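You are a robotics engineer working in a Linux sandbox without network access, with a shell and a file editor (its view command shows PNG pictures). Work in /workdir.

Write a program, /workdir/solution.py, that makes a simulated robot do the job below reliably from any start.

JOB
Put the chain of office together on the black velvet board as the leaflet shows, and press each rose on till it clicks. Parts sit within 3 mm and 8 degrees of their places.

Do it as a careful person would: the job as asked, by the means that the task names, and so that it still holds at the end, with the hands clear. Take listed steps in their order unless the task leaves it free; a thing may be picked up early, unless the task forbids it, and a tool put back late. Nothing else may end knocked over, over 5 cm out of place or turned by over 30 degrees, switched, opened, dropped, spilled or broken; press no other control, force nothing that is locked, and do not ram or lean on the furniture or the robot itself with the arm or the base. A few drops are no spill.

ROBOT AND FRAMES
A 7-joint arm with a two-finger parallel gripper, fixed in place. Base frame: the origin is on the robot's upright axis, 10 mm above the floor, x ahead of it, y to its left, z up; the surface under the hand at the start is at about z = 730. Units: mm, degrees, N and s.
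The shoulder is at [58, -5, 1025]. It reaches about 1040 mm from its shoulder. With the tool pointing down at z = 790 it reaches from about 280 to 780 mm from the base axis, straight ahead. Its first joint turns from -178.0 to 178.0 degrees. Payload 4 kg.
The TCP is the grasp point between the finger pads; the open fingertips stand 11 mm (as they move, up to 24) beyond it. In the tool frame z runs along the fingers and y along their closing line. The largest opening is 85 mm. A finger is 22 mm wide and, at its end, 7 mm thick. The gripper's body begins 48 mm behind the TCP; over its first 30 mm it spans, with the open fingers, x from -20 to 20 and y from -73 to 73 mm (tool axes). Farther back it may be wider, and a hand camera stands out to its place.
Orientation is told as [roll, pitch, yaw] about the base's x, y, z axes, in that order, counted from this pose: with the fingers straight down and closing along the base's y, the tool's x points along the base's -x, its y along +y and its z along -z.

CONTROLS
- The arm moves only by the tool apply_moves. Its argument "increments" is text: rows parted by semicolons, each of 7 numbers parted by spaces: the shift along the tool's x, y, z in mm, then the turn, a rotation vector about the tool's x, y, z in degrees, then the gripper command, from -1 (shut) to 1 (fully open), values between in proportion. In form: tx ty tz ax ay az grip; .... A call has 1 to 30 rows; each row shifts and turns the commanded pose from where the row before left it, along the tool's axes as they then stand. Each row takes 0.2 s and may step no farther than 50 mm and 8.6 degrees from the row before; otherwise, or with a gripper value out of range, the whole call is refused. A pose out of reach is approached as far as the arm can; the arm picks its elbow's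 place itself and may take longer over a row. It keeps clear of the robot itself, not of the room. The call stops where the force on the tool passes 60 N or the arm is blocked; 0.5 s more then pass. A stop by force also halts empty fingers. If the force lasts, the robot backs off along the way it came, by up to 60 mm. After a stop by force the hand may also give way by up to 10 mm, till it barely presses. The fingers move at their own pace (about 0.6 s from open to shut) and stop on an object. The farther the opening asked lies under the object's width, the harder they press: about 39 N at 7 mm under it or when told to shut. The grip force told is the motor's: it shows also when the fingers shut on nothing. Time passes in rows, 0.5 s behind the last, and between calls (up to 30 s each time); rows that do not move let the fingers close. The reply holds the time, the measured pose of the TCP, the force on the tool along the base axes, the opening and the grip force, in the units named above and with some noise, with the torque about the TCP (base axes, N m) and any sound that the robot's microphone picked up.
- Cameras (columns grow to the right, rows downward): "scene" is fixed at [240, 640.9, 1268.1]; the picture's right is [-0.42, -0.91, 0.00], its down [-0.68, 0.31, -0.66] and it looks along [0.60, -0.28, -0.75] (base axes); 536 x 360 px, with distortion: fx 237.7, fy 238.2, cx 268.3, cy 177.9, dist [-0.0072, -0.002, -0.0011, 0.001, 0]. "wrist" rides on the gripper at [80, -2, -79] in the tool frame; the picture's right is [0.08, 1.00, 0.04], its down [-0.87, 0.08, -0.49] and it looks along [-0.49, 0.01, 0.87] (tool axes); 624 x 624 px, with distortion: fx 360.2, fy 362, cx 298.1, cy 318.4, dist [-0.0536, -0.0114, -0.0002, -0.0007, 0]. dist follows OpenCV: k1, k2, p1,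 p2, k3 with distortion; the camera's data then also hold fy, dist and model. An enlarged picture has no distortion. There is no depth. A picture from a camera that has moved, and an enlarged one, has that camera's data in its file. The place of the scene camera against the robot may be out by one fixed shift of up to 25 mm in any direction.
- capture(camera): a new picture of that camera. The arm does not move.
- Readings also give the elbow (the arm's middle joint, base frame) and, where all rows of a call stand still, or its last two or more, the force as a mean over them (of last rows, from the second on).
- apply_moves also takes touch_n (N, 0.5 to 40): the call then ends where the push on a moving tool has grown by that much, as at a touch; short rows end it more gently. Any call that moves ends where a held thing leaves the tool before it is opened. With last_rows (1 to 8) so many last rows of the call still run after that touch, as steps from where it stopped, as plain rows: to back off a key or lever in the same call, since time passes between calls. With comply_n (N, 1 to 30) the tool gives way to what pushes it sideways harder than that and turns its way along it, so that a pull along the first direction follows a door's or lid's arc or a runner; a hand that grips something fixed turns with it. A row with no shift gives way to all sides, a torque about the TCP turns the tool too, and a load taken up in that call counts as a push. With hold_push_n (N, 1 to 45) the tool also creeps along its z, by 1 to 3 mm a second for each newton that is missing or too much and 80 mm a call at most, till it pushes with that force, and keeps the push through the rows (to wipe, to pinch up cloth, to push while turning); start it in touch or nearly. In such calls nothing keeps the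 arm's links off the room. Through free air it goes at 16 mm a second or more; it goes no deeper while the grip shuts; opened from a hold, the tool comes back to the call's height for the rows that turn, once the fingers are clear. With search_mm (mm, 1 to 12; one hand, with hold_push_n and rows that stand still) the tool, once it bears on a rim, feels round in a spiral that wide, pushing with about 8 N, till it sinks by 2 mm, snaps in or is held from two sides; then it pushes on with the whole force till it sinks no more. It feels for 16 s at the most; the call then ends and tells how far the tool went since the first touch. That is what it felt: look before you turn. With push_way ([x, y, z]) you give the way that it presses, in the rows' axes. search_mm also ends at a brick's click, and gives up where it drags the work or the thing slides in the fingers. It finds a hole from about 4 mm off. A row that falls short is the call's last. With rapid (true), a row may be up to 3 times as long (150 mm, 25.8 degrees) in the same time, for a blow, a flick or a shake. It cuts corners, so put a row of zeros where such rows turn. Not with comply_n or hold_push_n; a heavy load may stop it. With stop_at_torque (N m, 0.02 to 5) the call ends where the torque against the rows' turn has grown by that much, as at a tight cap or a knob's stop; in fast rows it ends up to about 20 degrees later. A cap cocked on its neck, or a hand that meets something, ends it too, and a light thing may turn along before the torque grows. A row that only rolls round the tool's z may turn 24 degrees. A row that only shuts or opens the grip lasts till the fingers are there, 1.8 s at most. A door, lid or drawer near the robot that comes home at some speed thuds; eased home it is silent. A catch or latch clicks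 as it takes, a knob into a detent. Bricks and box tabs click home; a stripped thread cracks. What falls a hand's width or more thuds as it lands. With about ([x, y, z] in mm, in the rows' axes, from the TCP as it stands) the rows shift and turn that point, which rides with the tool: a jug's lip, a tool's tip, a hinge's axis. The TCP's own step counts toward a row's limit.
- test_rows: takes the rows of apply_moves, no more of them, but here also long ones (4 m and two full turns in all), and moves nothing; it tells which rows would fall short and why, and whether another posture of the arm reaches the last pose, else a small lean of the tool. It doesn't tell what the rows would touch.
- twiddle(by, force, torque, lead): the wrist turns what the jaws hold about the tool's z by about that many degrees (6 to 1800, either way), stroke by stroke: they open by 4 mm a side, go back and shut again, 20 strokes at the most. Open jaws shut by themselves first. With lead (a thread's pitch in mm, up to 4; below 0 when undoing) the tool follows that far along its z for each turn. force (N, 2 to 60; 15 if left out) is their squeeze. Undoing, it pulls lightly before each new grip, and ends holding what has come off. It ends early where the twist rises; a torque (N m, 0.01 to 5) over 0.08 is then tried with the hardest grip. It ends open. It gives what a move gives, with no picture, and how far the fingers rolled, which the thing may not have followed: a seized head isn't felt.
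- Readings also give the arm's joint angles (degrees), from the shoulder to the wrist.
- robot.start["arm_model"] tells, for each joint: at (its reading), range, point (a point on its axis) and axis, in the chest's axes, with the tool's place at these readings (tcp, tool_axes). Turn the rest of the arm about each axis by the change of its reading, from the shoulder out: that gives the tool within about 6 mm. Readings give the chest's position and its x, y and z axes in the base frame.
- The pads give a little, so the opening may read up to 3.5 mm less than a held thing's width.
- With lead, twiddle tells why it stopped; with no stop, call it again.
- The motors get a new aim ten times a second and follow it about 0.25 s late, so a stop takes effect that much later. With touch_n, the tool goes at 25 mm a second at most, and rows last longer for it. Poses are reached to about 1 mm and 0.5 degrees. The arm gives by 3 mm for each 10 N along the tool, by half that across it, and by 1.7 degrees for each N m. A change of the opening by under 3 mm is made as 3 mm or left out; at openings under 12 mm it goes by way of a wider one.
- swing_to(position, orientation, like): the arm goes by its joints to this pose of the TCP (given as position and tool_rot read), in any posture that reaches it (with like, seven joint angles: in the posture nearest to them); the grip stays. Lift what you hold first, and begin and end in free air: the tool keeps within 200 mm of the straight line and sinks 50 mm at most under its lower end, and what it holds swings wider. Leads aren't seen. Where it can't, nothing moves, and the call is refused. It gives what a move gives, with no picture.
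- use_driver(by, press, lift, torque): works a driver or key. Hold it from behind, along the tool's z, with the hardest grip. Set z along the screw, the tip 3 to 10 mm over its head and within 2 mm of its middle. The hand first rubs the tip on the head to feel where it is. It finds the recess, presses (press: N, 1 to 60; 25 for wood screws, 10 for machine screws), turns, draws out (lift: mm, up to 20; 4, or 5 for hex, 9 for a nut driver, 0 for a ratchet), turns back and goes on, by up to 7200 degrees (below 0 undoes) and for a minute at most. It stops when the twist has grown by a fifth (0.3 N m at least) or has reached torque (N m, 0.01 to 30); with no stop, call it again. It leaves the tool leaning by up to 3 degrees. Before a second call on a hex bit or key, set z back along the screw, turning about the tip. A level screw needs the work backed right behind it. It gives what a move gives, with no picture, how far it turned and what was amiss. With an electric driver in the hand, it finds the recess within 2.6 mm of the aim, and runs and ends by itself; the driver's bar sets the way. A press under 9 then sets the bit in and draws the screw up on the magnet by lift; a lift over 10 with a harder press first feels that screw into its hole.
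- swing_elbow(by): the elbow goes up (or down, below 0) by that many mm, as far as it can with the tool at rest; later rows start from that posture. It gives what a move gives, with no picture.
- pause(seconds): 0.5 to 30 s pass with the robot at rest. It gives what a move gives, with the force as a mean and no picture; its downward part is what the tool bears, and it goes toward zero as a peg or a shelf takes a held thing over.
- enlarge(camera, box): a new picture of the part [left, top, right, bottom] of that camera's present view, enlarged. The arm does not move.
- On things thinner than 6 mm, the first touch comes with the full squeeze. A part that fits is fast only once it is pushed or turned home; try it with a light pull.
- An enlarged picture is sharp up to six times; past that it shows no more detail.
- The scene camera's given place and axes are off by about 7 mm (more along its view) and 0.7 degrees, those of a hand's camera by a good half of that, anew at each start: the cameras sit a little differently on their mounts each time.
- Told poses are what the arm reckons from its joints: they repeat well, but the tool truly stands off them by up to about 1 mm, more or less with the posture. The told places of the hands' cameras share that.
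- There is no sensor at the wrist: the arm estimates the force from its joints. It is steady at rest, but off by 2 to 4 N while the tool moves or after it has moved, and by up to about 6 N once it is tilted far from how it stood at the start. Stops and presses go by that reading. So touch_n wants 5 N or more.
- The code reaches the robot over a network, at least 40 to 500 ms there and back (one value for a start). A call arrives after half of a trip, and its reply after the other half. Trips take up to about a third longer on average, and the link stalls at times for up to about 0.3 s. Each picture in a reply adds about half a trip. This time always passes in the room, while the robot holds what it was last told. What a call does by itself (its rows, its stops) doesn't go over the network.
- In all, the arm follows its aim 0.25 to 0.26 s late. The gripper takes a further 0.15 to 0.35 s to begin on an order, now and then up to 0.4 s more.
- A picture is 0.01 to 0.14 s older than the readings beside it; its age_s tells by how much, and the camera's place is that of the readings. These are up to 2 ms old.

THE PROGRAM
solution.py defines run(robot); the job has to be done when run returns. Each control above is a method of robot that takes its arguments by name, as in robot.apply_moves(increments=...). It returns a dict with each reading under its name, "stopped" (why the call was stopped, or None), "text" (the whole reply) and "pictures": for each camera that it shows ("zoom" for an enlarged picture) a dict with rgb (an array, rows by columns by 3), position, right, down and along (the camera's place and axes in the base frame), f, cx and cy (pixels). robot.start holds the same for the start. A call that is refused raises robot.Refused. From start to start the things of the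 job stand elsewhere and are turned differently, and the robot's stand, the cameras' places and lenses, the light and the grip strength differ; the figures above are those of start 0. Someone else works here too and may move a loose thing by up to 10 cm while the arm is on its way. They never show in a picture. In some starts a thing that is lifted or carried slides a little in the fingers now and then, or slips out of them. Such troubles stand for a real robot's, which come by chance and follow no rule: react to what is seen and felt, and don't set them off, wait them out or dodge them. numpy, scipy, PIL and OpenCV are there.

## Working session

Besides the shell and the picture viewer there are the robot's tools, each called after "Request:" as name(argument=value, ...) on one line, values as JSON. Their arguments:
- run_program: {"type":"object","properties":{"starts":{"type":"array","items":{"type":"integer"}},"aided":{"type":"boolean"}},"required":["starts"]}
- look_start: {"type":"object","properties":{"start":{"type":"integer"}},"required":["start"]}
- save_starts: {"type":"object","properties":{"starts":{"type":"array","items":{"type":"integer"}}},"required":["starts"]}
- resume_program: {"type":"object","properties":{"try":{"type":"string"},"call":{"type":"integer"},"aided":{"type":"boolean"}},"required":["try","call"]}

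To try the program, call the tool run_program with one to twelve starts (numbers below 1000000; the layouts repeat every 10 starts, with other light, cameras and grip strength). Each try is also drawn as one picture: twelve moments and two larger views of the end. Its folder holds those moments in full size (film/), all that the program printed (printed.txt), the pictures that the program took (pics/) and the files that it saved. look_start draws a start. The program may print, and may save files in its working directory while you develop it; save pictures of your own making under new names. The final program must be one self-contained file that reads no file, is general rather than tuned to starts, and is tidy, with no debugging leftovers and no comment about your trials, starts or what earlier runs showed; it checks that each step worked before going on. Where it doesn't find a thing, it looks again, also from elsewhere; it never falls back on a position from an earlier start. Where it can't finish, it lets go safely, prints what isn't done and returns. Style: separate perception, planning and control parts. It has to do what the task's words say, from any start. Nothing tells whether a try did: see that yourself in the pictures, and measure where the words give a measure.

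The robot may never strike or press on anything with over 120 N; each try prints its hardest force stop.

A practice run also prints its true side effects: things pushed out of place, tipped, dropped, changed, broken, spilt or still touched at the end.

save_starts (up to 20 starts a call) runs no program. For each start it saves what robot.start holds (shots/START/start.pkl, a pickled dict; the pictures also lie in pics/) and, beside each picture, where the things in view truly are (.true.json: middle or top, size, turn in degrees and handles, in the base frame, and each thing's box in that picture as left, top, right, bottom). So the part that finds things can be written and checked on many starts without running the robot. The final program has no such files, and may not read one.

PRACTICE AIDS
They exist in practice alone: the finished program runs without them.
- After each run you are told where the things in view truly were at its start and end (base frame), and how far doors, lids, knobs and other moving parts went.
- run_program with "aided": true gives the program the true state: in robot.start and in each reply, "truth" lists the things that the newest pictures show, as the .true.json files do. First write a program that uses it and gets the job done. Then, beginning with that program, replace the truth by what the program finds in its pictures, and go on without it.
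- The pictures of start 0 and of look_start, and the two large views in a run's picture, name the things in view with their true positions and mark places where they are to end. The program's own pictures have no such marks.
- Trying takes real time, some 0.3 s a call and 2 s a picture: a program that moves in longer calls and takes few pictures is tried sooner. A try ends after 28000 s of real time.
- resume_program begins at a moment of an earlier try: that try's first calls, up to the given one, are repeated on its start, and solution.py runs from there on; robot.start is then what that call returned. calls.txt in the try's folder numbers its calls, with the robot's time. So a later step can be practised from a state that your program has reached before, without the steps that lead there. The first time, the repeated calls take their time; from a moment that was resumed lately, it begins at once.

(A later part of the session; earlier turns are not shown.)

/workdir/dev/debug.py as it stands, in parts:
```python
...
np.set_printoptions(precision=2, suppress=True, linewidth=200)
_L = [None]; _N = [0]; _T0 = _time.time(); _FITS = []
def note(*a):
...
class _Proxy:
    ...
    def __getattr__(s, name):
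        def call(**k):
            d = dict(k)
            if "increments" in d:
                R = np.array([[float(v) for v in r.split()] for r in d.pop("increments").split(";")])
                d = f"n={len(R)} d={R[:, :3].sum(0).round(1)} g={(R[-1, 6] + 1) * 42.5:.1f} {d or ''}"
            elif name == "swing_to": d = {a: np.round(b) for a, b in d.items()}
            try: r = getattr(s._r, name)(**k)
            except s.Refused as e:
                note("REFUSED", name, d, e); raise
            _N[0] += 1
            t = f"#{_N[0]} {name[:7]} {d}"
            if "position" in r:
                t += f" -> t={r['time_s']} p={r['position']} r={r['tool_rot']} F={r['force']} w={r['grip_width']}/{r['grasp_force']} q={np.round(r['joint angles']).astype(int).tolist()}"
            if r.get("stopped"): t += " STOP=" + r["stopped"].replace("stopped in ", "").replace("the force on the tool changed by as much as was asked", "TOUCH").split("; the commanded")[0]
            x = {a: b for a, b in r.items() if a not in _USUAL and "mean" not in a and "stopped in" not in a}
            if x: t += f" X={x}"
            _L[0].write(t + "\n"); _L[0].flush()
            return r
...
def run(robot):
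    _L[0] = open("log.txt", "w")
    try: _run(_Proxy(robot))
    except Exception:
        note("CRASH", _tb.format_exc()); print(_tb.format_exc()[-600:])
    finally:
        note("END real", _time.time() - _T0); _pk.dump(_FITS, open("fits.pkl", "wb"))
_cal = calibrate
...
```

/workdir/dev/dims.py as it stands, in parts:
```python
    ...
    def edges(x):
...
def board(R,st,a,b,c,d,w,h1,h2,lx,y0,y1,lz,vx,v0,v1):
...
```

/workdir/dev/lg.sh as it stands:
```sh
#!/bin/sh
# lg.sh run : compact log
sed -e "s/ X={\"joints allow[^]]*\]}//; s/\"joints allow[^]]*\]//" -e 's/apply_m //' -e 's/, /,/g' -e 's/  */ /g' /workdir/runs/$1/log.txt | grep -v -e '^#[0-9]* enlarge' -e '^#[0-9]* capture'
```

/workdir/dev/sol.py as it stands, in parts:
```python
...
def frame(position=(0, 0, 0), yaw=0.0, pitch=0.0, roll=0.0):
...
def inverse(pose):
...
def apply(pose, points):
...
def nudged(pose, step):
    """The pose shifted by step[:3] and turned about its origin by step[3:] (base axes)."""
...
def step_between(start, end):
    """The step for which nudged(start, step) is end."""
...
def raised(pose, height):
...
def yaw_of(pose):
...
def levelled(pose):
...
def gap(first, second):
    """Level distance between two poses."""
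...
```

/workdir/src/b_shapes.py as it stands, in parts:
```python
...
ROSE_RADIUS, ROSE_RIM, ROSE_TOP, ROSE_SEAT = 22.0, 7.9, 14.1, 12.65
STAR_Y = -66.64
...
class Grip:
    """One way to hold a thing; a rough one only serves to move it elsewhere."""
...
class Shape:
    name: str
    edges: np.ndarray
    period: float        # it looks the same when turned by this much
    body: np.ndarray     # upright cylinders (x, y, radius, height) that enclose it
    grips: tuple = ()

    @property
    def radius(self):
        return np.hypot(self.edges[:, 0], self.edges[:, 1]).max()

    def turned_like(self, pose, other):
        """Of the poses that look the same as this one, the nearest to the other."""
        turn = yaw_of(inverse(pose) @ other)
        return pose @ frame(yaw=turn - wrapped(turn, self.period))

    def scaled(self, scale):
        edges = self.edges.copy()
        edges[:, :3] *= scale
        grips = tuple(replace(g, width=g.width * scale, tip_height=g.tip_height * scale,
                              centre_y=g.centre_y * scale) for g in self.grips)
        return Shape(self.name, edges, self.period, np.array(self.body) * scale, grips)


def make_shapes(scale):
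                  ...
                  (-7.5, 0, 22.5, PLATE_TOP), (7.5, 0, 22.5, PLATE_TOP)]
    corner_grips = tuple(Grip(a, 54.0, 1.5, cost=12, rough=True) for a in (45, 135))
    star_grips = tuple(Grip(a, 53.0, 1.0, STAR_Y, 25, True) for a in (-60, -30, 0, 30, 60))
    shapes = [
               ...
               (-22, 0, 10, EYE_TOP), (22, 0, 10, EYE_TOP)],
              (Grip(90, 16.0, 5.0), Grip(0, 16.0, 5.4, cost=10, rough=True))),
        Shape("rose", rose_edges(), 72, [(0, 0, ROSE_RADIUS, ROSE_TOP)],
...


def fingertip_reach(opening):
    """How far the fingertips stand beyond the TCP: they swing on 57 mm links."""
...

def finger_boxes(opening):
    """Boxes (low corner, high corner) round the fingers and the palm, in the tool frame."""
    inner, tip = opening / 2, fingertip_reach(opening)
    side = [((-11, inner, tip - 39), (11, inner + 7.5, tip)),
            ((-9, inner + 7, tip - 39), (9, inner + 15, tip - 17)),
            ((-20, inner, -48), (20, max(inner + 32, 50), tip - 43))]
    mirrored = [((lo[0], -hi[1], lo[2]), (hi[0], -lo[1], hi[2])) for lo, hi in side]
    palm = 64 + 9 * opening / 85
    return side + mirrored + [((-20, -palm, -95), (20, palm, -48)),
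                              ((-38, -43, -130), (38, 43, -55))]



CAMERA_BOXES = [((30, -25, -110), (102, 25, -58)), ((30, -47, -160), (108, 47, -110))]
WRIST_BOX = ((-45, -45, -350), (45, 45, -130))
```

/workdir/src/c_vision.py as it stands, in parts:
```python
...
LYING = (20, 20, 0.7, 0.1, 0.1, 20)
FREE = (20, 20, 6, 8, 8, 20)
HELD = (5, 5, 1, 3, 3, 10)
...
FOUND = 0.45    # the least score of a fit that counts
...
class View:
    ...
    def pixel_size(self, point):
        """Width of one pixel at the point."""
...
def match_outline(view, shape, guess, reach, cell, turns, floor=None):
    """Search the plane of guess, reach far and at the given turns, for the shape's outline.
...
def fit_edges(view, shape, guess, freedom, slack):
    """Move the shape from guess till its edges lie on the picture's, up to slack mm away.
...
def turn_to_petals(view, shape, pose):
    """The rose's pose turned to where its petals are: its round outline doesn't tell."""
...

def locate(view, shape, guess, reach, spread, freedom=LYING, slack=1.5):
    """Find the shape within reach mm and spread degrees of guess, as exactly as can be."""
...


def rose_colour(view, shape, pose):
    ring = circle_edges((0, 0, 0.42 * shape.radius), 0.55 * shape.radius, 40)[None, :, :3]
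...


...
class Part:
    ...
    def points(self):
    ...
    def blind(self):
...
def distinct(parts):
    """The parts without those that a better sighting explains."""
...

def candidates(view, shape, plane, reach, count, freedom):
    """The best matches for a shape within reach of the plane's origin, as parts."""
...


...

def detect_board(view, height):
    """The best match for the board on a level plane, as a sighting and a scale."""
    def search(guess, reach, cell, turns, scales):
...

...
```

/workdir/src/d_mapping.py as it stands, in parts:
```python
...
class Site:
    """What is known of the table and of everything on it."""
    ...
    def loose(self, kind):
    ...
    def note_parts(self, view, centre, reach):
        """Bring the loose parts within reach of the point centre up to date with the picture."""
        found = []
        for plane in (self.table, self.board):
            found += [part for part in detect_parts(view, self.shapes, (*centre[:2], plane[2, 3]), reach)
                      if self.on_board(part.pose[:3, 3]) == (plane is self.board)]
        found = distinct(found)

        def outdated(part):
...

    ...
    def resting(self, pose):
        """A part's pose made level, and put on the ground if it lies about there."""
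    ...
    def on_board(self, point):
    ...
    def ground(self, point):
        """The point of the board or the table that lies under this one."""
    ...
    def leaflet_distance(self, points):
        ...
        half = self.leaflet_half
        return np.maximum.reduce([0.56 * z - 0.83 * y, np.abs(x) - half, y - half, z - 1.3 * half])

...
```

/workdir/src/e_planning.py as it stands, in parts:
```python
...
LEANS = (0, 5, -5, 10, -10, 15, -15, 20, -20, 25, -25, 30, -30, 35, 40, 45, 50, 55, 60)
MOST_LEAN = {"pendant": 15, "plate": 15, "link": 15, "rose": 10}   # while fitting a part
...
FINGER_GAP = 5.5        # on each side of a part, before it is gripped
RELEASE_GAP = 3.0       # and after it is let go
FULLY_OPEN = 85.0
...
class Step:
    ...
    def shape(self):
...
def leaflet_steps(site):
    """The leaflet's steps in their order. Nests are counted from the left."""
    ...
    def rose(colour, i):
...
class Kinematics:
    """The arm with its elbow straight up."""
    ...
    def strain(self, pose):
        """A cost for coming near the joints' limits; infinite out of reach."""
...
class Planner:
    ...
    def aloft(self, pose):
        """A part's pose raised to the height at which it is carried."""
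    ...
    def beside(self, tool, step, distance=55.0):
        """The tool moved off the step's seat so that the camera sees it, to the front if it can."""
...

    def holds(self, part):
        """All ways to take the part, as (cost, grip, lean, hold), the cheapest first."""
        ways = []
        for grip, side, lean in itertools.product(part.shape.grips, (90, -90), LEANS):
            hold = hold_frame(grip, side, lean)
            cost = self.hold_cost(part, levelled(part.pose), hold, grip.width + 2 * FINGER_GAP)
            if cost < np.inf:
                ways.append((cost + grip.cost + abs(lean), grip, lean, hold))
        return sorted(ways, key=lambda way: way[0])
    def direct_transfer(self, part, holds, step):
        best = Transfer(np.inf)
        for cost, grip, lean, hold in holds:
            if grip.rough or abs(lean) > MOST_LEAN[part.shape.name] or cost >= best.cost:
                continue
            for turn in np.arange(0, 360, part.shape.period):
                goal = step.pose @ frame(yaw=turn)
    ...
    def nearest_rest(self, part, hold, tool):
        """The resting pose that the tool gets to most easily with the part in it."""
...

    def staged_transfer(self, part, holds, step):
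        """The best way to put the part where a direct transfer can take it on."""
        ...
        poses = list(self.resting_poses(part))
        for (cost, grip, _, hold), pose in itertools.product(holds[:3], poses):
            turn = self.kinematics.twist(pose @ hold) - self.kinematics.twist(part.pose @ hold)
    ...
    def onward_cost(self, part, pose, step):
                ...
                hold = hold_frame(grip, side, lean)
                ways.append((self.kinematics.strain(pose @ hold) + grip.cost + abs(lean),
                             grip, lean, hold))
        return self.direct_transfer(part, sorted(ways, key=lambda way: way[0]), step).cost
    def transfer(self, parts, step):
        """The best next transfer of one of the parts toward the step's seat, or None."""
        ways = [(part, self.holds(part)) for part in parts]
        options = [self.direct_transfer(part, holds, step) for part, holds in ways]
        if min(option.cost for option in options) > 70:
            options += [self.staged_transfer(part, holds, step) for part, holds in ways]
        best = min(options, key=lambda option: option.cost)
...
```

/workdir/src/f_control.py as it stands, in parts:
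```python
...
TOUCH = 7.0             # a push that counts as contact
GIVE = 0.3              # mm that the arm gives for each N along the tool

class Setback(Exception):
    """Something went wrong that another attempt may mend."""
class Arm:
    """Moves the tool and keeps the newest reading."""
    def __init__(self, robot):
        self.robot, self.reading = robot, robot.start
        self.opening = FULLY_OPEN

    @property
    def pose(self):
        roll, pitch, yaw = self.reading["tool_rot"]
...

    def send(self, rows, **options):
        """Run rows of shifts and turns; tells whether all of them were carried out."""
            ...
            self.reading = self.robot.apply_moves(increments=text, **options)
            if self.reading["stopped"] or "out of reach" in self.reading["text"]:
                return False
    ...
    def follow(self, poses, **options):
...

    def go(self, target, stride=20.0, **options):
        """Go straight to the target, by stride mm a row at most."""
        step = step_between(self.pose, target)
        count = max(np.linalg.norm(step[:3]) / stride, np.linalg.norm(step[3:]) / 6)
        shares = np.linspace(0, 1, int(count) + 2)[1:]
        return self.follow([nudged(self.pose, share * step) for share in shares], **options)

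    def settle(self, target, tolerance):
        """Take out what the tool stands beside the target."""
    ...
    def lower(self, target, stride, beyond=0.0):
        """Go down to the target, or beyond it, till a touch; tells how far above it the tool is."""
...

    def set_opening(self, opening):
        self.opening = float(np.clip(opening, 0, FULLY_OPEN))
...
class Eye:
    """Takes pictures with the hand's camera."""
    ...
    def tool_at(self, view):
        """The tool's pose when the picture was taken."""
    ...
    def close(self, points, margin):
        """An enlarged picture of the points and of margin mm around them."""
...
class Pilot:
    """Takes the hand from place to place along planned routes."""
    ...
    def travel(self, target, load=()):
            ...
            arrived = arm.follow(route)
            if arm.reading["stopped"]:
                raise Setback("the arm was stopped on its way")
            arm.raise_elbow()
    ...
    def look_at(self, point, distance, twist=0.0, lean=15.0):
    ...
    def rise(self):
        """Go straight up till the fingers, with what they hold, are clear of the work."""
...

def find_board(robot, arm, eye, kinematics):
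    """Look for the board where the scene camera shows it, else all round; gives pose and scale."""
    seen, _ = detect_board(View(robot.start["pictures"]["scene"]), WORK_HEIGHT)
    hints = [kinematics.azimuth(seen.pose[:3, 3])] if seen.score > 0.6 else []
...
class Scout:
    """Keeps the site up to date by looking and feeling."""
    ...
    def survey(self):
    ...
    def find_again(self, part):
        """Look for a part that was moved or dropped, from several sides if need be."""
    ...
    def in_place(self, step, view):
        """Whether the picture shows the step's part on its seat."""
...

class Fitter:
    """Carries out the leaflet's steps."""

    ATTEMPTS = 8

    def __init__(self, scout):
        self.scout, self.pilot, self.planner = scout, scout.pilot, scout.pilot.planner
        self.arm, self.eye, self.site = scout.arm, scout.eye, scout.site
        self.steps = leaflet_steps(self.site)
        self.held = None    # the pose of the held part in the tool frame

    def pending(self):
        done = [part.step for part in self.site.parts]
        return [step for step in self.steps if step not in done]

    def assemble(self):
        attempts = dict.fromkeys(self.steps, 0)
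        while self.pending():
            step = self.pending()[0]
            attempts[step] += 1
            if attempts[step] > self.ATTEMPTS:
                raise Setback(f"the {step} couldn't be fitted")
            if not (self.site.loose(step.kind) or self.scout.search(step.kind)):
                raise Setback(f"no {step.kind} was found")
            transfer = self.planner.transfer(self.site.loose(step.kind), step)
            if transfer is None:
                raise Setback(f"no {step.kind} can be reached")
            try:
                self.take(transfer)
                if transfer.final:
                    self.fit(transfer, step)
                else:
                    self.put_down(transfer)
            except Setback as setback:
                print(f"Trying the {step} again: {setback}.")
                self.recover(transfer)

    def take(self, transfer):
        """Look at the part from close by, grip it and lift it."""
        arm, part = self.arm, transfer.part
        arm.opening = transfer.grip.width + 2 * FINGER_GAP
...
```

View /workdir/dev/m.png

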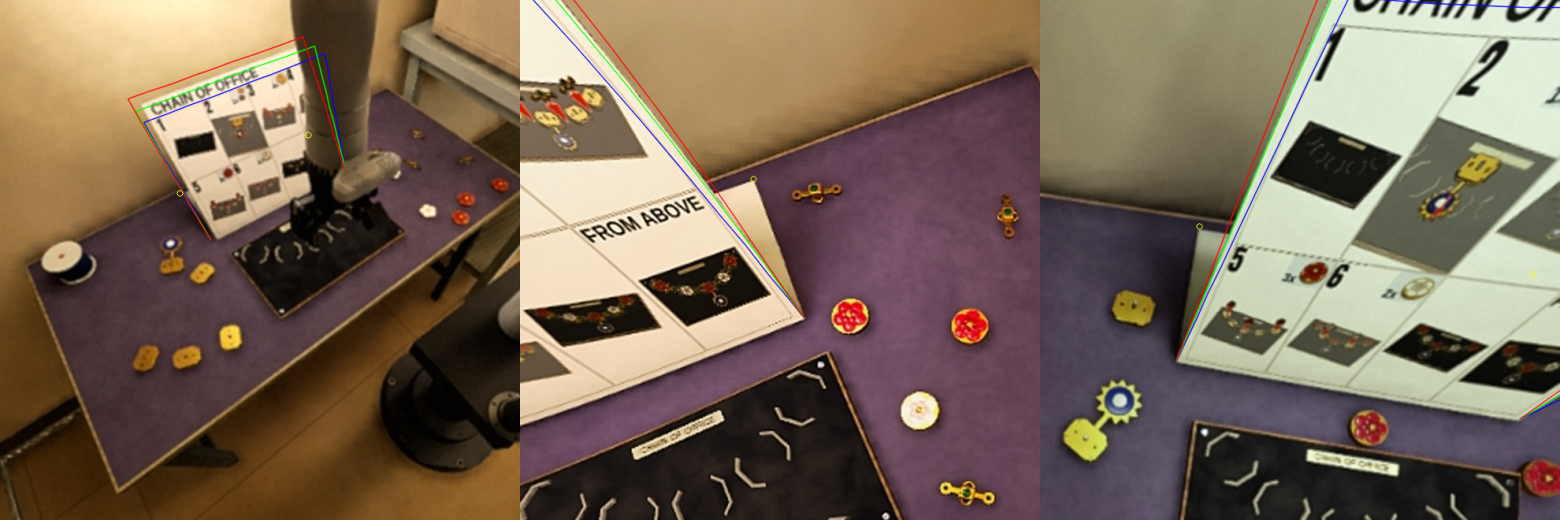

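```bash
cd /workdir && python - <<'EOF'
p='src/b_shapes.py';s=open(p).read()
a=s.index('def finger_boxes');b=s.index('CAMERA_BOXES')
s=s[:a]+'''def finger_boxes(opening):
    """Boxes (low corner, high corner) round the fingers and the palm, in the tool frame."""
    inner, tip = opening / 2, fingertip_reach(opening)
    side = [((-11, inner, tip - 39), (11, inner + 7.5, tip)),
            ((-9, inner + 7, tip - 39), (9, inner + 15, tip - 17)),
            ((-20, inner, -48), (20, inner + 17, tip - 43)),
            ((-14, inner + 17, -48), (14, max(inner + 32, 46), tip - 48)),
            ((-20, 0, -95), (20, 45, -48)),
            ((-14, 45, -90), (14, 64 + opening / 9, -48))]
    mirrored = [((lo[0], -hi[1], lo[2]), (hi[0], -lo[1], hi[2])) for lo, hi in side]
    return side + mirrored + [((-38, -43, -130), (38, 43, -55))]


'''+s[b:]
s=s.replace('''    corner_grips = tuple(Grip(a, 54.0, 1.5, cost=12, rough=True) for a in (45, 135))
''','''    corner_grips = tuple(Grip(side * across, width, 1.5, cost=cost, rough=True)
                         for across, width, cost in ((45, 54.0, 12), (22, 57.0, 40), (68, 53.0, 40))
                         for side in (1, -1))
    boss_grips = tuple(Grip(across, 19.0, 5.4, cost=25, rough=True)
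                       for across in (20, 40, 65, 115, 140, 160))
''')
s=s.replace("Grip(0, 16.0, 5.4, cost=10, rough=True))),","Grip(0, 16.0, 5.4, cost=10, rough=True)) + boss_grips),")
s=s.replace("Grip(a, 53.0, 1.0, STAR_Y, 25, True)","Grip(a, 55.0, 1.2, STAR_Y, 30, True)")
open(p,'w').write(s)

p='src/d_mapping.py';s=open(p).read()
s=s.replace("0.56 * z - 0.83 * y","0.45 * z - 0.89 * y")
s=s.replace('''        found = []
        for plane in (self.table, self.board):
            found += [part for part in detect_parts(view, self.shapes, (*centre[:2], plane[2, 3]), reach)
                      if self.on_board(part.pose[:3, 3]) == (plane is self.board)]
        found = distinct(found)
''','''        middle = (*centre[:2], (self.table[2, 3] + self.board[2, 3]) / 2)
        found = distinct(detect_parts(view, self.shapes, middle, reach, self.ground))
''')
open(p,'w').write(s)

p='src/c_vision.py';s=open(p).read()
a=s.index('def candidates');b=s.index('def detect_board')
s=s[:a]+'''def rough_matches(view, shape, plane, reach):
    """Where the shape may lie within reach of the plane's origin, the likeliest first."""
    turns = [0] if shape.name == "rose" else np.arange(0, shape.period, 240 / shape.radius)
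    return match_outline(view, shape, plane, reach, 1.5, turns, 0.42)


def confirm(view, shape, guess, freedom):
    """The part that a rough match stands for, scored by its outline and by its fine edges."""
    outline = match_near(view, shape, guess, 3, 6)
    seen = fit_edges(view, shape, outline.pose, freedom, 1.5)
    colour = rose_colour(view, shape, seen.pose) if shape.name == "rose" else ""
    return Part(shape, seen.pose, colour, (outline.score + seen.score) / 2)


def detect_parts(view, shapes, centre, reach, ground):
    """All parts that lie flat within reach of the point centre; ground gives what is under one."""
    parts = []
    for name in ("pendant", "plate", "link", "rose"):
        for rough in rough_matches(view, shapes[name], frame(centre), reach)[:10]:
            spot = rough.pose[:3, 3]
            ray = spot - view.pose[:3, 3]
            guess = frame(spot + ray * (ground(spot)[2] - spot[2]) / ray[2], yaw_of(rough.pose))
            parts.append(confirm(view, shapes[name], guess, (20, 20, 2, 0.1, 0.1, 20)))
    return [part for part in parts if part.score > 0.66]


def detect_leaning(view, shape, centre, reach):
    """Matches for a part that lies askew on other things near the point centre."""
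    slants = [(0, 0)] + [(tilt, way) for tilt in (12, 24) for way in range(0, 360, 45)]
    planes = [frame(centre + (0, 0, height), way, tilt)
              for height in (4, 14) for tilt, way in slants]
    parts = [confirm(view, shape, rough.pose, FREE)
             for plane in planes for rough in rough_matches(view, shape, plane, reach)[:4]]
    return [part for part in parts if part.score > 0.6]


'''+s[b:]
a=s.index('def locate');b=s.index('def rose_colour')
s=s[:a]+'''def match_near(view, shape, guess, reach, spread):
    """The best match for the shape's outline within reach mm and spread degrees of guess."""
    cell = max(0.6, view.pixel_size(guess[:3, 3]))
    count = 0 if shape.name == "rose" else int(np.radians(spread) * shape.radius / cell / 1.5)
    turns = np.linspace(-spread, spread, 2 * count + 1) if count else [0]
    best = match_outline(view, shape, guess, reach, cell, turns)[0]
    if shape.name == "rose":
        best.pose = turn_to_petals(view, shape, best.pose)
    return best


def locate(view, shape, guess, reach, spread, freedom=LYING, slack=1.5):
    """Find the shape within reach mm and spread degrees of guess, as exactly as can be."""
    near = match_near(view, shape, guess, reach, spread)
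    return fit_edges(view, shape, near.pose, freedom, slack)


'''+s[b:]
open(p,'w').write(s)

p='src/f_control.py';s=open(p).read()
s=s.replace('''        self.opening = FULLY_OPEN

''','''        self.opening = FULLY_OPEN
        self.clicks = 0     # heard so far

''',1)
s=s.replace('''    def send(self, rows, **options):''','''    @property
    def holding(self):
        return (self.width > 2.5 and self.reading["grasp_force"] > 10
                and "left the tool" not in self.reading["text"])

    def send(self, rows, **options):''')
s=s.replace('''            if self.reading["stopped"] or "out''','''            self.clicks += any(sound in str(self.reading.get("heard")) for sound in CLICKS)
            if self.reading["stopped"] or "out''')
s=s.replace('''GIVE = 0.3 ''','''CLICKS = ("snap", "click")
GIVE = 0.3 ''')
s=s.replace('''    def set_opening(self''','''    def push(self, force, **options):
        """Press straight down with this force."""
        self.send(np.zeros((5, 6)), hold_push_n=force, push_way=(-self.pose[2, :3]).tolist(),
                  **options)

    def ease_off(self):
        self.go(raised(self.pose, GIVE * max(0.0, self.reading["force"][2] - 2)), 6)

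    def set_opening(self''')
s=s.replace('''            if arm.reading["stopped"]:
                raise Setback("the arm was stopped on its way")''','''            if len(load) and not arm.holding:
                raise Setback("it slipped out of the fingers")
            if arm.reading["stopped"]:
                raise Setback("the arm was stopped on its way")''')
a=s.index('class Fitter:')
s=s[:a]+'''class Fitter:
    """Carries out the leaflet's steps."""

    ATTEMPTS = 10

    def __init__(self, scout):
        self.scout, self.pilot, self.planner = scout, scout.pilot, scout.pilot.planner
        self.arm, self.eye, self.site = scout.arm, scout.eye, scout.site
        self.steps = leaflet_steps(self.site)
        self.held = None    # the pose of the held part in the tool frame

    def pending(self):
        done = [part.step for part in self.site.parts]
        return [step for step in self.steps if step not in done]

    def assemble(self):
        attempts = dict.fromkeys(self.steps, 0)
        last_link = [step for step in self.steps if step.kind == "link"][-1]
        while self.pending():
            step = self.pending()[0]
            attempts[step] += 1
            if attempts[step] > self.ATTEMPTS:
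                raise Setback(f"the {step} couldn't be fitted")
            self.attempt(step)
            if step in (last_link, self.steps[-1]) and step not in self.pending():
                self.scout.inspect()

    def attempt(self, step):
        if not (self.site.loose(step.kind) or self.scout.search(step.kind)):
            raise Setback(f"no {step.kind} was found")
        transfer = self.planner.transfer(self.site.loose(step.kind), step)
        if transfer is None:
            raise Setback(f"no {step.kind} can be reached")
        try:
            self.take(transfer)
            if transfer.final:
                self.fit(transfer, step)
            else:
                self.put_down(transfer.part, transfer.hold, transfer.goal)
                self.look_at_lying(transfer.part, 15, 50)
        except Setback as setback:
            print(f"Trying the {step} again: {setback}.")
            self.recover(transfer)

    def look_at_lying(self, part, reach, spread):
        view = self.eye.close(part.points(), reach + 5)
        seen = locate(view, part.shape, part.pose, reach, spread, FREE)
        if seen.score < FOUND:
            raise Setback("it isn't where it was")
        part.pose = part.shape.turned_like(seen.pose, part.pose)

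    def look_at_held(self, part, others=()):
        """Measure how the part sits in the fingers, in a picture that also shows other points."""
        self.check_held()
        part.pose = self.arm.pose @ self.held
        view = self.eye.close(np.vstack([part.points(), *others]), 12)
        tool = self.eye.tool_at(view)
        seen = locate(view, part.shape, tool @ self.held, 8, 16, HELD, 2)
        if seen.score < FOUND:
            raise Setback("it can't be made out in the fingers")
        self.held = inverse(tool) @ part.shape.turned_like(seen.pose, part.pose)
        return view

    def check_held(self):
        if not self.arm.holding:
            raise Setback("it slipped out of the fingers")

    def take(self, transfer):
        """Look at the part from close by, grip it and lift it."""
        arm, part, grip = self.arm, transfer.part, transfer.grip
        arm.opening = grip.width + 2 * FINGER_GAP
        self.pilot.travel(self.planner.aloft(levelled(part.pose)) @ transfer.hold)
        self.look_at_lying(part, 10, 8)
        grasp = self.site.resting(part.pose) @ transfer.hold
        arm.go(raised(grasp, 14))
        arm.settle(raised(grasp, 14), 1.5)
        if arm.lower(grasp, 3) > 2.5:
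            raise Setback("the fingers met something")
        arm.set_opening(0)
        if not arm.holding or (abs(arm.width - grip.width) > 3.5 and not grip.rough):
            raise Setback("the fingers didn't get a proper hold")
        self.held = inverse(arm.pose) @ self.site.resting(part.pose)
        arm.go(self.planner.aloft(levelled(part.pose)) @ transfer.hold, 12)
        self.check_held()

    def carry(self, part, tool):
        self.pilot.travel(tool, apply(self.held, part.shape.edges[::4, :3]))

    def let_go(self, part):
        part.pose, self.held = self.arm.pose @ self.held, None
        self.arm.set_opening(self.arm.width + 2 * RELEASE_GAP)
        self.pilot.rise()

    def put_down(self, part, hold, goal):
        """Lay the held part where it can be gripped anew."""
        self.carry(part, self.planner.aloft(goal) @ hold)
        self.arm.go(raised(goal @ hold, 15), 10)
        self.check_held()
        self.arm.lower(goal @ hold, 2.5, 5)
        self.let_go(part)
        part.pose = goal

    def fit(self, transfer, step):
        """Put the held part on its seat and see that it sits there."""
        arm, part = self.arm, transfer.part
        goal = self.line_up(transfer, step)
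        tool, clicks = goal @ inverse(self.held), arm.clicks
        left = arm.lower(tool, 1.5, 5)
        note("down", step_between(tool, arm.pose), "in hand", step_between(np.eye(4), transfer.hold @ self.held))
        self.check_held()
        if left > 0.6 * step.depth and arm.clicks == clicks:
            arm.push(8, search_mm=2.5)
            arm.ease_off()
            note("searched", step_between(tool, arm.pose))
        if step.shape == "rose":
            arm.push(14)
            note("pressed", step_between(tool, arm.pose))
            arm.ease_off()
        self.let_go(part)
        if step.shape == "rose" and arm.clicks == clicks:
            self.press_home(part, goal)
        arm.go(self.planner.beside(raised(arm.pose, 10), step, 25))
        if not self.scout.in_place(step, self.eye.close(part.points(), 15)):
            raise Setback("it doesn't sit right")
        part.pose, part.step = step.pose, step

    def line_up(self, transfer, step):
        """Bring the held part just over its seat; gives the pose in which it is to end."""
        arm, part, seat = self.arm, transfer.part, self.site.shapes[step.seat]
        hover = self.planner.aloft(transfer.goal) @ transfer.hold
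        self.carry(part, self.planner.beside(hover, step))
        view = self.look_at_held(part, apply(step.pose, seat.edges[:, :3]))
        view.blinds.append(part.blind())
        seen = locate(view, seat, step.pose, 4, 2)
        if seen.score < FOUND:
            raise Setback("its seat isn't as it should be")
        goal = frame((*seen.pose[:2, 3], step.pose[2, 3]), yaw_of(seen.pose))
        goal = part.shape.turned_like(goal, transfer.goal)
        above = raised(goal, step.depth + 4)
        arm.go(above @ inverse(self.held), 12, via=[self.planner.aloft(goal) @ inverse(self.held)])
        self.look_at_held(part)
        arm.settle(above @ inverse(self.held), 0.6)
        return goal

    def press_home(self, rose, goal):
        """Press on the middle of a rose with the shut fingertips, ever harder, till it clicks."""
        arm, clicks = self.arm, self.arm.clicks
        self.look_at_lying(rose, 6, 0)
        if gap(rose.pose, goal) > 2.5:
            raise Setback("it isn't on its post")
        height = ROSE_TOP * self.site.scale + fingertip_reach(0)
        tool = arm.pose
        tool[:3, 3] = goal[:3, 3] + (0, 0, height) - fingertip_reach(0) * (tool[:3, 2] + (0, 0, 1))
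        arm.go(raised(tool, 16))
        arm.set_opening(0)
        arm.lower(tool, 2, 5)
        for force in (15, 25, 35, 45):
            if arm.clicks == clicks:
                arm.push(force)
        arm.ease_off()
        self.pilot.rise()
        arm.opening = 60.0
        if arm.clicks == clicks:
            raise Setback("it didn't click")

    def recover(self, transfer):
        """Get the hand free and clear, find the part again and check the work near it."""
        arm, part = self.arm, transfer.part
        if self.held is not None and arm.holding:
            with contextlib.suppress(Setback):
                self.pilot.rise()
                self.put_down(part, transfer.hold,
                              self.planner.nearest_rest(part, transfer.hold, arm.pose))
        if self.held is not None:
            if arm.holding:
                arm.lower(raised(arm.pose, self.site.table[2, 3] - arm.pose[2, 3]), 2.5)
            part.pose, self.held = arm.pose @ self.held, None
        arm.set_opening(max(arm.opening, arm.width + 2 * RELEASE_GAP))
        self.pilot.rise()
        self.scout.find_again(part)
        self.scout.inspect(part.pose)


def run(robot):
    arm = Arm(robot)
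    eye = Eye(robot, arm)
    kinematics = Kinematics(robot.start)
    pilot = fitter = None
    try:
        site = Site(*find_board(robot, arm, eye, kinematics))
        pilot = Pilot(arm, eye, Planner(kinematics, site))
        scout = Scout(pilot)
        scout.survey()
        fitter = Fitter(scout)
        fitter.assemble()
        print("The chain is put together, and every rose has clicked.")
    except (Setback, robot.Refused) as trouble:
        undone = ", ".join(map(str, fitter.pending())) if fitter else "the whole chain"
        print(f"Stopped, since {trouble}. Not done: {undone}.")
    if pilot:
        with contextlib.suppress(Setback, robot.Refused):
            pilot.withdraw()
'''
s=s.replace('''    def go(self, target, stride=20.0, **options):
        """Go straight to the target, by stride mm a row at most."""
        step = step_between(self.pose, target)
        count = max(np.linalg.norm(step[:3]) / stride, np.linalg.norm(step[3:]) / 6)
        shares = np.linspace(0, 1, int(count) + 2)[1:]
        return self.follow([nudged(self.pose, share * step) for share in shares], **options)
''','''    def go(self, target, stride=20.0, via=(), **options):
        """Go to the target in straight lines, by stride mm a row at most."""
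        poses = [self.pose]
        for stop in (*via, target):
            start, step = poses[-1], step_between(poses[-1], stop)
            count = max(np.linalg.norm(step[:3]) / stride, np.linalg.norm(step[3:]) / 6)
            poses += [nudged(start, share * step) for share in np.linspace(0, 1, int(count) + 2)[1:]]
        return self.follow(poses[1:], **options)
''')
s=s.replace('''

def find_board(''','''
    def withdraw(self):
        """Set down what may be in the fingers, and take the open hand well clear of the work."""
        arm, site = self.arm, self.planner.site
        if arm.holding:
            arm.lower(raised(arm.pose, site.table[2, 3] - arm.pose[2, 3]), 2.5)
            arm.set_opening(arm.width + 2 * RELEASE_GAP)
        self.rise()
        self.look_at(apply(site.board, (0, -40, 0)), 380)
        arm.set_opening(FULLY_OPEN)


def find_board(''')
s=s.replace('''

class Fitter:''','''
    def inspect(self, near=None):
        """Check the fitted parts that lie open to view, or those near a pose; forget wrong ones."""
        site = self.site
        roses = [part for part in site.parts if part.step and part.shape.name == "rose"]
        doubted = [part for part in site.parts
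                   if part.step and (near is None or gap(part.pose, near) < 90)
                   and (part in roses or all(gap(part.pose, rose.pose) > 60 for rose in roses))]
        for twist in (0, 60, -60):
            for x in (-80, 80):
                point = apply(site.board, (x * site.scale, 25, 0))
                group = [part for part in doubted if gap(part.pose, frame(point)) < 100 * site.scale]
                if group:
                    self.pilot.look_at(point, 230, twist)
                    view = self.eye.close(np.vstack([part.points() for part in group]), 10)
                    doubted = [part for part in doubted
                               if part not in group or not self.in_place(part.step, view)]
        for part in doubted:
            print(f"The {part.step} is out of place.")
            self.find_again(part)


class Fitter:''')
open(p,'w').write(s)
p='src/e_planning.py';s=open(p).read()
s=s.replace('''    def holds(self, part):
        """All ways to take the part, as (cost, grip, lean, hold), the cheapest first."""
        ways = []
        for grip, side, lean in itertools.product(part.shape.grips, (90, -90), LEANS):
''','''    def holds(self, part, exact):
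        """Ways to take the part, or those to fit it with, as (cost, grip, hold), cheapest first."""
        ways = []
        for grip, side, lean in itertools.product(part.shape.grips, (90, -90), LEANS):
            if exact and (grip.rough or abs(lean) > MOST_LEAN[part.shape.name]):
                continue
''')
s=s.replace("ways.append((cost + grip.cost + abs(lean), grip, lean, hold))","ways.append((cost + grip.cost + abs(lean), grip, hold))")
s=s.replace('''        for cost, grip, lean, hold in holds:
            if grip.rough or abs(lean) > MOST_LEAN[part.shape.name] or cost >= best.cost:
                continue
''','''        for cost, grip, hold in holds:
            if cost >= best.cost:
                break
''')
s=s.replace('''    def staged_transfer(self, part, holds, step):''','''    def staged_transfer(self, part, step):''')
s=s.replace("for (cost, grip, _, hold), pose in itertools.product(holds[:3], poses):","for (cost, grip, hold), pose in itertools.product(self.holds(part, False)[:3], poses):")
s=s.replace('''                ways.append((self.kinematics.strain(pose @ hold) + grip.cost + abs(lean),
                             grip, lean, hold))''','''                cost = self.kinematics.strain(pose @ hold) + grip.cost + abs(lean)
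                ways.append((cost, grip, hold))''')
s=s.replace('''        ways = [(part, self.holds(part)) for part in parts]
        options = [self.direct_transfer(part, holds, step) for part, holds in ways]
        if min(option.cost for option in options) > 70:
            options += [self.staged_transfer(part, holds, step) for part, holds in ways]''','''        options = [self.direct_transfer(part, self.holds(part, True), step) for part in parts]
        if min(option.cost for option in options) > 55:
            options += [self.staged_transfer(part, step) for part in parts]''')
open(p,'w').write(s)
EOF
sed -i 's/t = f"#{_N\[0\]} {name\[:7\]} {d}"/t = f"#{_N[0]} {name[:7]} {d}"; _W[name] = _W.get(name, 0) + _time.time() - t0/; s/^            try: r = getattr(s._r, name)/            t0 = _time.time()\n&/; s/^_L = \[None\];/_W = {}; _L = [None];/; s/note("END real", _time.time() - _T0)/note("END real", _time.time() - _T0, "cpu", _time.process_time(), {k: round(v) for k, v in _W.items()})/' dev/debug.py
./build.sh; python dev/t4.py | sed 's/ [a-z]*:[0-9]\/a[0-9]*\/l-\?[05]//g'
```

```text
1721 solution.py
10 pe*:87/a45/l20 pl:16/a90/l-10 pl:40/a0/l15 1s
1 pe*:89/a0/l35 pl:11/a90/l10 li:10/a90/l10 1s
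2 pe*:112/a-45/l45 re:23/a126/l-5 re*:88/a18/l35 wh*:73/a18/l20 1s
3 pl:17/a90/l-5 pl*:81/a90/l25 pl*:115/a90/l50 li:11/a90/l-5 li*:78/a0/l15 re:10/a90/l10 re:14/a54/l0 2s
4 pe:10/a0/l0 pl*:96/a-45/l30 re:59/a126/l-10 1s
5 pe*:158/a-22/l40 pe:11/a0/l0 li:26/a90/l10 li*:93/a0/l30 wh:10/a18/l10 1s
6 pl:27/a0/l15 pl*:84/a90/l30 li*:78/a0/l15 1s
7 pe:12/a0/l10 pl:21/a90/l15 re:72/a18/l10 wh*:86/a90/l30 1s
8 pe*:95/a0/l30 pe:10/a0/l0 li*:100/a90/l-30 re:13/a18/l10 re:13/a162/l0 1s
9 pl*:124/a0/l50 li:15/a90/l15 li*:121/a40/l35 1s
```

Request:
run_program(starts=[23,25,29,22])

```text
start 23: the program ran to its end; ended at 1591 s after 713 calls; force stops 0; side effects: none; picture: runs/011_start23/film.png
truly, at the start (base frame, mm): gilt back plate middle [605.0, 455.0, 751.0], turned 120.0 degrees; gilt back plate middle [885.0, -140.0, 751.0], turned -19.0 degrees; pendant plate middle [475.0, 375.0, 751.0], turned 96.0 degrees; gilt back plate middle [459.0, -36.0, 751.0], turned -59.0 degrees; gilt back plate middle [986.0, -103.0, 751.0], turned 148.0 degrees; gilt link middle [382.0, 243.0, 747.0], turned 117.0 degrees; gilt link middle [537.0, -91.0, 747.0], turned -10.0 degrees; gilt link middle [739.0, -357.0, 747.0], turned -110.0 degrees; gilt link middle [624.0, -178.0, 747.0], turned 135.0 degrees; red enamel rose middle [702.0, 143.0, 748.0], turned 95.0 degrees; white enamel rose middle [681.0, -280.0, 748.0], turned 69.0 degrees; red enamel rose middle [798.0, -32.0, 748.0], turned -17.0 degrees; white enamel rose middle [751.0, -95.0, 748.0], turned -102.0 degrees; red enamel rose middle [264.0, 437.0, 748.0], turned -78.0 degrees
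truly, at the end (base frame, mm): gilt back plate middle [551.0, 152.0, 763.0], turned -77.0 degrees; gilt back plate middle [645.0, 27.0, 763.0], turned -30.0 degrees; pendant plate middle [555.0, 58.0, 763.0], turned -53.0 degrees; gilt back plate middle [550.0, 233.0, 763.0], turned 78.0 degrees; gilt back plate middle [721.0, 3.0, 763.0], turned 174.0 degrees; gilt link middle [547.0, 193.0, 766.0], turned -89.0 degrees; gilt link middle [612.0, 51.0, 766.0], turned -40.0 degrees; gilt link middle [681.0, 12.0, 766.0], turned -17.0 degrees; gilt link middle [565.0, 115.0, 766.0], turned -66.0 degrees; red enamel rose middle [721.0, 3.0, 772.0], turned -150.0 degrees; white enamel rose middle [551.0, 152.0, 772.0], turned 67.0 degrees; red enamel rose middle [584.0, 79.0, 772.0], turned -54.0 degrees; white enamel rose middle [645.0, 27.0, 772.0], turned -30.0 degrees; red enamel rose middle [550.0, 233.0, 772.0], turned -101.0 degrees; chain leaflet middle [792.0, 252.0, 872.0], turned -54.0 degrees
The white rose on plate 4 is out of place.
The white rose on plate 2 is out of place.
The white rose on plate 2 is out of place.
The white rose on plate 4 is out of place.
The white rose on plate 2 is out of place.
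The white rose on plate 4 is out of place.
The white rose on plate 2 is out of place.
The white rose on plate 4 is out of place.
The white rose on plate 2 is out of place.
The white rose on plate 4 is out of place.
Stopped, since no white rose was found. Not done: white rose on plate 4.

start 25: the program ran to its end; ended at 957 s after 465 calls; force stops 0; side effects: none; picture: runs/011_start25/film.png
truly, at the start (base frame, mm): gilt back plate middle [414.0, 105.0, 752.0], turned -136.0 degrees; gilt back plate middle [519.0, -154.0, 752.0], turned 138.0 degrees; pendant plate middle [795.0, 509.0, 752.0], turned 110.0 degrees; gilt back plate middle [419.0, -184.0, 752.0], turned -124.0 degrees; gilt back plate middle [581.0, 470.0, 752.0], turned 46.0 degrees; gilt link middle [506.0, -64.0, 747.0], turned -129.0 degrees; gilt link middle [586.0, 646.0, 747.0], turned -15.0 degrees; gilt link middle [773.0, -158.0, 747.0], turned 92.0 degrees; gilt link middle [414.0, -87.0, 747.0], turned 129.0 degrees; red enamel rose middle [637.0, -85.0, 749.0], turned -81.0 degrees; white enamel rose middle [517.0, 578.0, 749.0], turned -56.0 degrees; red enamel rose middle [425.0, 28.0, 749.0], turned -137.0 degrees; white enamel rose middle [644.0, -203.0, 749.0], turned -81.0 degrees; red enamel rose middle [463.0, -326.0, 749.0], turned -105.0 degrees
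truly, at the end (base frame, mm): gilt back plate middle [524.0, 310.0, 765.0], turned 57.0 degrees; gilt back plate middle [583.0, 371.0, 765.0], turned -159.0 degrees; pendant plate middle [475.0, 406.0, 765.0], turned -129.0 degrees; gilt back plate middle [492.0, 226.0, 765.0], turned 81.0 degrees; gilt back plate middle [662.0, 356.0, 766.0], turned 34.0 degrees; gilt link middle [623.0, 362.0, 770.0], turned -32.0 degrees; gilt link middle [504.0, 269.0, 769.0], turned 69.0 degrees; gilt link middle [515.0, 346.0, 769.0], turned -48.0 degrees; gilt link middle [542.0, 380.0, 769.0], turned 150.0 degrees; red enamel rose middle [507.0, 381.0, 776.0], turned -129.0 degrees; white enamel rose middle [524.0, 310.0, 776.0], turned 164.0 degrees; red enamel rose middle [492.0, 226.0, 776.0], turned 117.0 degrees; white enamel rose middle [583.0, 371.0, 776.0], turned -158.0 degrees; red enamel rose middle [662.0, 356.0, 777.0], turned -146.0 degrees; chain leaflet middle [827.0, 207.0, 880.0], turned -90.0 degrees
The white rose on plate 4 is out of place.
The white rose on plate 2 is out of place.
Trying the white rose on plate 2 again: its seat isn't as it should be.
The plate in nest 2 is out of place.
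Trying the plate in nest 2 again: it isn't where it was.
Stopped, since no plate was found. Not done: plate in nest 2, white rose on plate 2, white rose on plate 4.

start 29: the program ran to its end; ended at 706 s after 356 calls; force stops 0; side effects: none; picture: runs/011_start29/film.png
truly, at the start (base frame, mm): gilt back plate middle [113.0, 499.0, 756.0], turned 135.0 degrees; gilt back plate middle [160.0, 562.0, 756.0], turned 160.0 degrees; pendant plate middle [132.0, 673.0, 756.0], turned -40.0 degrees; gilt back plate middle [22.0, 675.0, 756.0], turned 29.0 degrees; gilt back plate middle [318.0, 824.0, 756.0], turned -62.0 degrees; gilt link middle [559.0, 53.0, 751.0], turned 177.0 degrees; gilt link middle [451.0, 150.0, 751.0], turned -91.0 degrees; gilt link middle [783.0, 421.0, 751.0], turned 112.0 degrees; gilt link middle [804.0, 176.0, 751.0], turned 16.0 degrees; red enamel rose middle [292.0, 295.0, 753.0], turned 180.0 degrees; white enamel rose middle [532.0, 223.0, 753.0], turned 27.0 degrees; red enamel rose middle [645.0, 189.0, 753.0], turned 68.0 degrees; white enamel rose middle [562.0, -55.0, 753.0], turned 148.0 degrees; red enamel rose middle [627.0, 332.0, 753.0], turned 120.0 degrees
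truly, at the end (base frame, mm): gilt back plate middle [442.0, 382.0, 767.0], turned -28.0 degrees; gilt back plate middle [348.0, 505.0, 767.0], turned -77.0 degrees; pendant plate middle [353.0, 411.0, 767.0], turned -53.0 degrees; gilt back plate middle [346.0, 585.0, 767.0], turned -101.0 degrees; gilt back plate middle [518.0, 358.0, 767.0], turned -5.0 degrees; gilt link middle [344.0, 545.0, 771.0], turned -89.0 degrees; gilt link middle [362.0, 467.0, 771.0], turned 115.0 degrees; gilt link middle [479.0, 367.0, 771.0], turned -17.0 degrees; gilt link middle [409.0, 405.0, 771.0], turned -40.0 degrees; red enamel rose middle [518.0, 358.0, 777.0], turned 139.0 degrees; white enamel rose middle [532.0, 223.0, 753.0], turned 27.0 degrees; red enamel rose middle [346.0, 585.0, 777.0], turned 43.0 degrees; white enamel rose middle [562.0, -55.0, 753.0], turned 148.0 degrees; red enamel rose middle [381.0, 433.0, 777.0], turned 163.0 degrees; chain leaflet middle [570.0, 628.0, 887.0], turned -55.0 degrees
Trying the plate in nest 1 again: it isn't where it was.
Trying the red rose on plate 5 again: it doesn't sit right.
The plate in nest 5 is out of place.
Trying the plate in nest 5 again: it isn't where it was.
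Stopped, since no plate was found. Not done: plate in nest 5, red rose on plate 5, white rose on plate 2, white rose on plate 4.

start 22: the program ran to its end; ended at 798 s after 399 calls; force stops 0; side effects: none; picture: runs/011_start22/film.png
truly, at the start (base frame, mm): gilt back plate middle [559.0, 316.0, 759.0], turned -101.0 degrees; gilt back plate middle [485.0, 153.0, 759.0], turned 116.0 degrees; pendant plate middle [315.0, 866.0, 759.0], turned 30.0 degrees; gilt back plate middle [161.0, 435.0, 759.0], turned -115.0 degrees; gilt back plate middle [361.0, 186.0, 759.0], turned -120.0 degrees; gilt link middle [706.0, 109.0, 755.0], turned 153.0 degrees; gilt link middle [692.0, 256.0, 755.0], turned 109.0 degrees; gilt link middle [646.0, 163.0, 755.0], turned 172.0 degrees; gilt link middle [291.0, 262.0, 755.0], turned 139.0 degrees; red enamel rose middle [188.0, 853.0, 756.0], turned -47.0 degrees; white enamel rose middle [-15.0, 790.0, 756.0], turned -170.0 degrees; red enamel rose middle [496.0, 256.0, 756.0], turned 133.0 degrees; white enamel rose middle [71.0, 573.0, 756.0], turned -119.0 degrees; red enamel rose middle [685.0, 359.0, 756.0], turned 70.0 degrees
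truly, at the end (base frame, mm): gilt back plate middle [298.0, 535.0, 771.0], turned -76.0 degrees; gilt back plate middle [294.0, 617.0, 771.0], turned -100.0 degrees; pendant plate middle [305.0, 438.0, 771.0], turned -52.0 degrees; gilt back plate middle [398.0, 409.0, 771.0], turned -27.0 degrees; gilt back plate middle [477.0, 387.0, 771.0], turned 176.0 degrees; gilt link middle [313.0, 497.0, 775.0], turned -64.0 degrees; gilt link middle [293.0, 576.0, 775.0], turned -87.0 degrees; gilt link middle [364.0, 432.0, 775.0], turned -39.0 degrees; gilt link middle [437.0, 395.0, 775.0], turned -16.0 degrees; red enamel rose middle [477.0, 387.0, 781.0], turned 140.0 degrees; white enamel rose middle [398.0, 409.0, 781.0], turned -99.0 degrees; red enamel rose middle [294.0, 617.0, 781.0], turned 117.0 degrees; white enamel rose middle [298.0, 535.0, 781.0], turned -148.0 degrees; red enamel rose middle [334.0, 461.0, 781.0], turned 92.0 degrees; chain leaflet middle [559.0, 602.0, 890.0], turned -47.0 degrees
Trying the plate in nest 4 again: it doesn't sit right.
The white rose on plate 4 is out of place.
Stopped, since no white rose was found. Not done: white rose on plate 4.
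```

```bash
cd /workdir; for s in 23 25 29 22; do echo "== $s"; dev/lg.sh 011_start$s | grep -e END -e 'felt 7' -e SITE | cut -c1-250 | sed "s/\['lin.*'whi'\]//"; dev/lg.sh 011_start$s | grep -B2 -e SETBACK | grep -v '^--' | sed 's/q=\[[^]]*\]//' | cut -c1-170 | head -8; dev/lg.sh 011_start$s | grep ' down' | sed 's/\[ /[/g' | awk '{printf "%s ",$4}'; echo; dev/lg.sh 011_start$s | grep -c heard;  dev/lg.sh 011_start$s | grep -e searched; done
```

```text
== 23
 calib [ 2.68 0.28 9.82 0.07 0.22 -0.27] [584.55 80.22 753.22] -53.294 0.986 felt 753.219
 SITE 14  leaflet [-15.02 178.97] -1.000 209.038 table [588. 290.] bulky [[483.0,665.0,59.0,802.0]]
 END real 1676.740 cpu 481.835 {'swing_to': 3,'capture': 13,'apply_moves': 968,'enlarge': 188,'swing_elbow': 13}
#710 n=7 d=[-169.1 85.6 -103.7] g=47.3 -> t=1584.0 p=[613.6,-79.1,1004.3] r=[0.1,15.2,106.1] F=[-0.3,1.1,-0.3] w=47.2/0.1 
 detect []
 SETBACK no white rose was found
0.64 0.27 0.45 0.23 0.3 -0.1 -0.16 -0.1 0.11 0.17 -0.24 0.06 0.08 -0.1 0.14 -0.14 -0.01 -0.04 -0.01 0.07 -0.01 0.2 -0.01 
23
== 25
 calib [-2.49 -3.56 2.07 0.04 0.18 -0.01] [585.86 198.05 753.82] -92.068 1.106 felt 753.819
 SITE 14  leaflet [-16.97 144.09] 1.000 221.036 table [588. 290.] bulky [[917.0,703.0,64.0,801.0]]
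 END real 1064.911 cpu 214.783 {'swing_to': 3,'capture': 13,'apply_moves': 695,'enlarge': 125,'swing_elbow': 6}
 locate rose s=0.54 [550.18 272.62 789.67] yaw=-42.1 d= [-2.05 -4.32 -2.31 -2.99 -0.14 2.19]
 locate post s=0.10 [604.07 284.32 767.97] yaw=-116.5 d= [-3.65 -0.93 0.16 0.02 0.01 -0.43]
 SETBACK its seat isn't as it should be
#412 n=6 d=[ 3.5 -57. 118.2] g=56.4 -> t=783.3 p=[525.9,309.9,815.1] r=[0.0,-0.1,-123.9] F=[-0.1,-1.3,-1.4] w=56.0/0.0 
 locate plate s=0.23 [522.98 314.08 756.22] yaw=46.6 d= [-1.81 3.08 0.78 2.29 1.17 -9.29]
 SETBACK it isn't where it was
#462 n=9 d=[-266.6 4.6 -74.3] g=62.0 -> t=950.5 p=[452.3,57.2,1000.4] r=[0.2,15.2,118.9] F=[-0.7,0.0,-2.1] w=61.6/0.1 
 detect []
0.88 -0.39 -0.25 -0.39 -0.09 -0.55 -0.25 -0.46 -0.34 0.64 0.7 0.62 0.84 0.81 
5
== 29
 calib [-1.41 -2.76 15.08 -0.02 -0.08 0.32] [379.71 434.28 757.23] -53.436 0.979 felt 757.219
 SITE 14  leaflet [-48.03 169.27] -2.500 226.221 table [591.93 291.48] bulky [[317.0,1043.0,74.0,806.0]]
 END real 710.022 cpu 177.359 {'swing_to': 2,'capture': 11,'apply_moves': 418,'enlarge': 82,'swing_elbow': 9}
#59 n=11 d=[-232.6 -75.1 0.4] g=51.2 -> t=111.3 p=[111.9,500.1,816.8] r=[0.2,-0.1,134.6] F=[1.7,-0.1,-0.3] w=52.0/0.1 
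 locate plate s=0.12 [ 92.54 500.68 741.91] yaw=126.2 d= [-19.06 1.1 -3.99 11.29 -11.81 -8.68]
 SETBACK it isn't where it was
#284 n=2 d=[-14.3 20.5 -10.1] g=47.1 -> t=463.7 p=[501.6,340.1,822.9] r=[-0.1,0.1,174.5] F=[2.2,1.8,1.4] w=47.3/0.2 
 locate rose s=0.92 [517.46 359.33 769.47] yaw=-5.9 d= [ 2.19 1.55 -0.15 0.18 -0.09 -0.43]
 SETBACK it doesn't sit right
#301 n=8 d=[ 47.1 -20.8 131.6] g=51.2 -> t=533.0 p=[519.4,359.0,816.7] r=[-0.1,-0.1,173.6] F=[-0.7,0.1,0.9] w=50.3/0.1 
 locate plate s=0.24 [527.43 359.02 774.68] yaw=176.6 d= [ 8.86 0.57 -1.65 -0.19 0.77 2.95]
1.14 -0.22 -0.09 0.12 -0.11 -0.03 -0.02 -0.72 0.36 1.05 -0.2 6.75 
3
 searched [-0.3 1. -0.35 0.03 0.03 -0.33]
== 22
 calib [ 1.5 0.75 -4.96 0.25 -0.16 0.07] [333.35 461.41 761.13] -51.514 1.008 felt 761.119
 SITE 14  leaflet [ 36.04 164.44] 4.000 224.640 table [588. 290.] bulky [[214.0,1034.0,62.0,809.0]]
 END real 769.318 cpu 147.560 {'swing_to': 3,'capture': 13,'apply_moves': 496,'enlarge': 99,'swing_elbow': 1}
#117 n=2 d=[-14.3 20.6 -9.9] g=47.5 -> t=227.4 p=[374.3,397.8,831.4] r=[0.4,0.2,152.1] F=[1.9,0.6,0.8] w=47.9/0.2 
 locate plate s=0.64 [396.98 408.61 761.73] yaw=-27.6 d= [ 0.43 -0.68 0.6 -1.09 3.2 0.01]
 SETBACK it doesn't sit right
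#396 n=9 d=[-264.3 19.9 -72.2] g=48.5 -> t=790.5 p=[326.3,267.4,1008.5] r=[0.2,15.1,156.1] F=[2.0,-1.8,1.0] w=49.0/0.0 
 detect []
 SETBACK no white rose was found
1.24 -0.3 -0.43 -0.66 -0.59 -0.48 -0.35 -0.42 -0.46 -0.22 0.41 -0.65 0.45 0.52 0.56 
5
```

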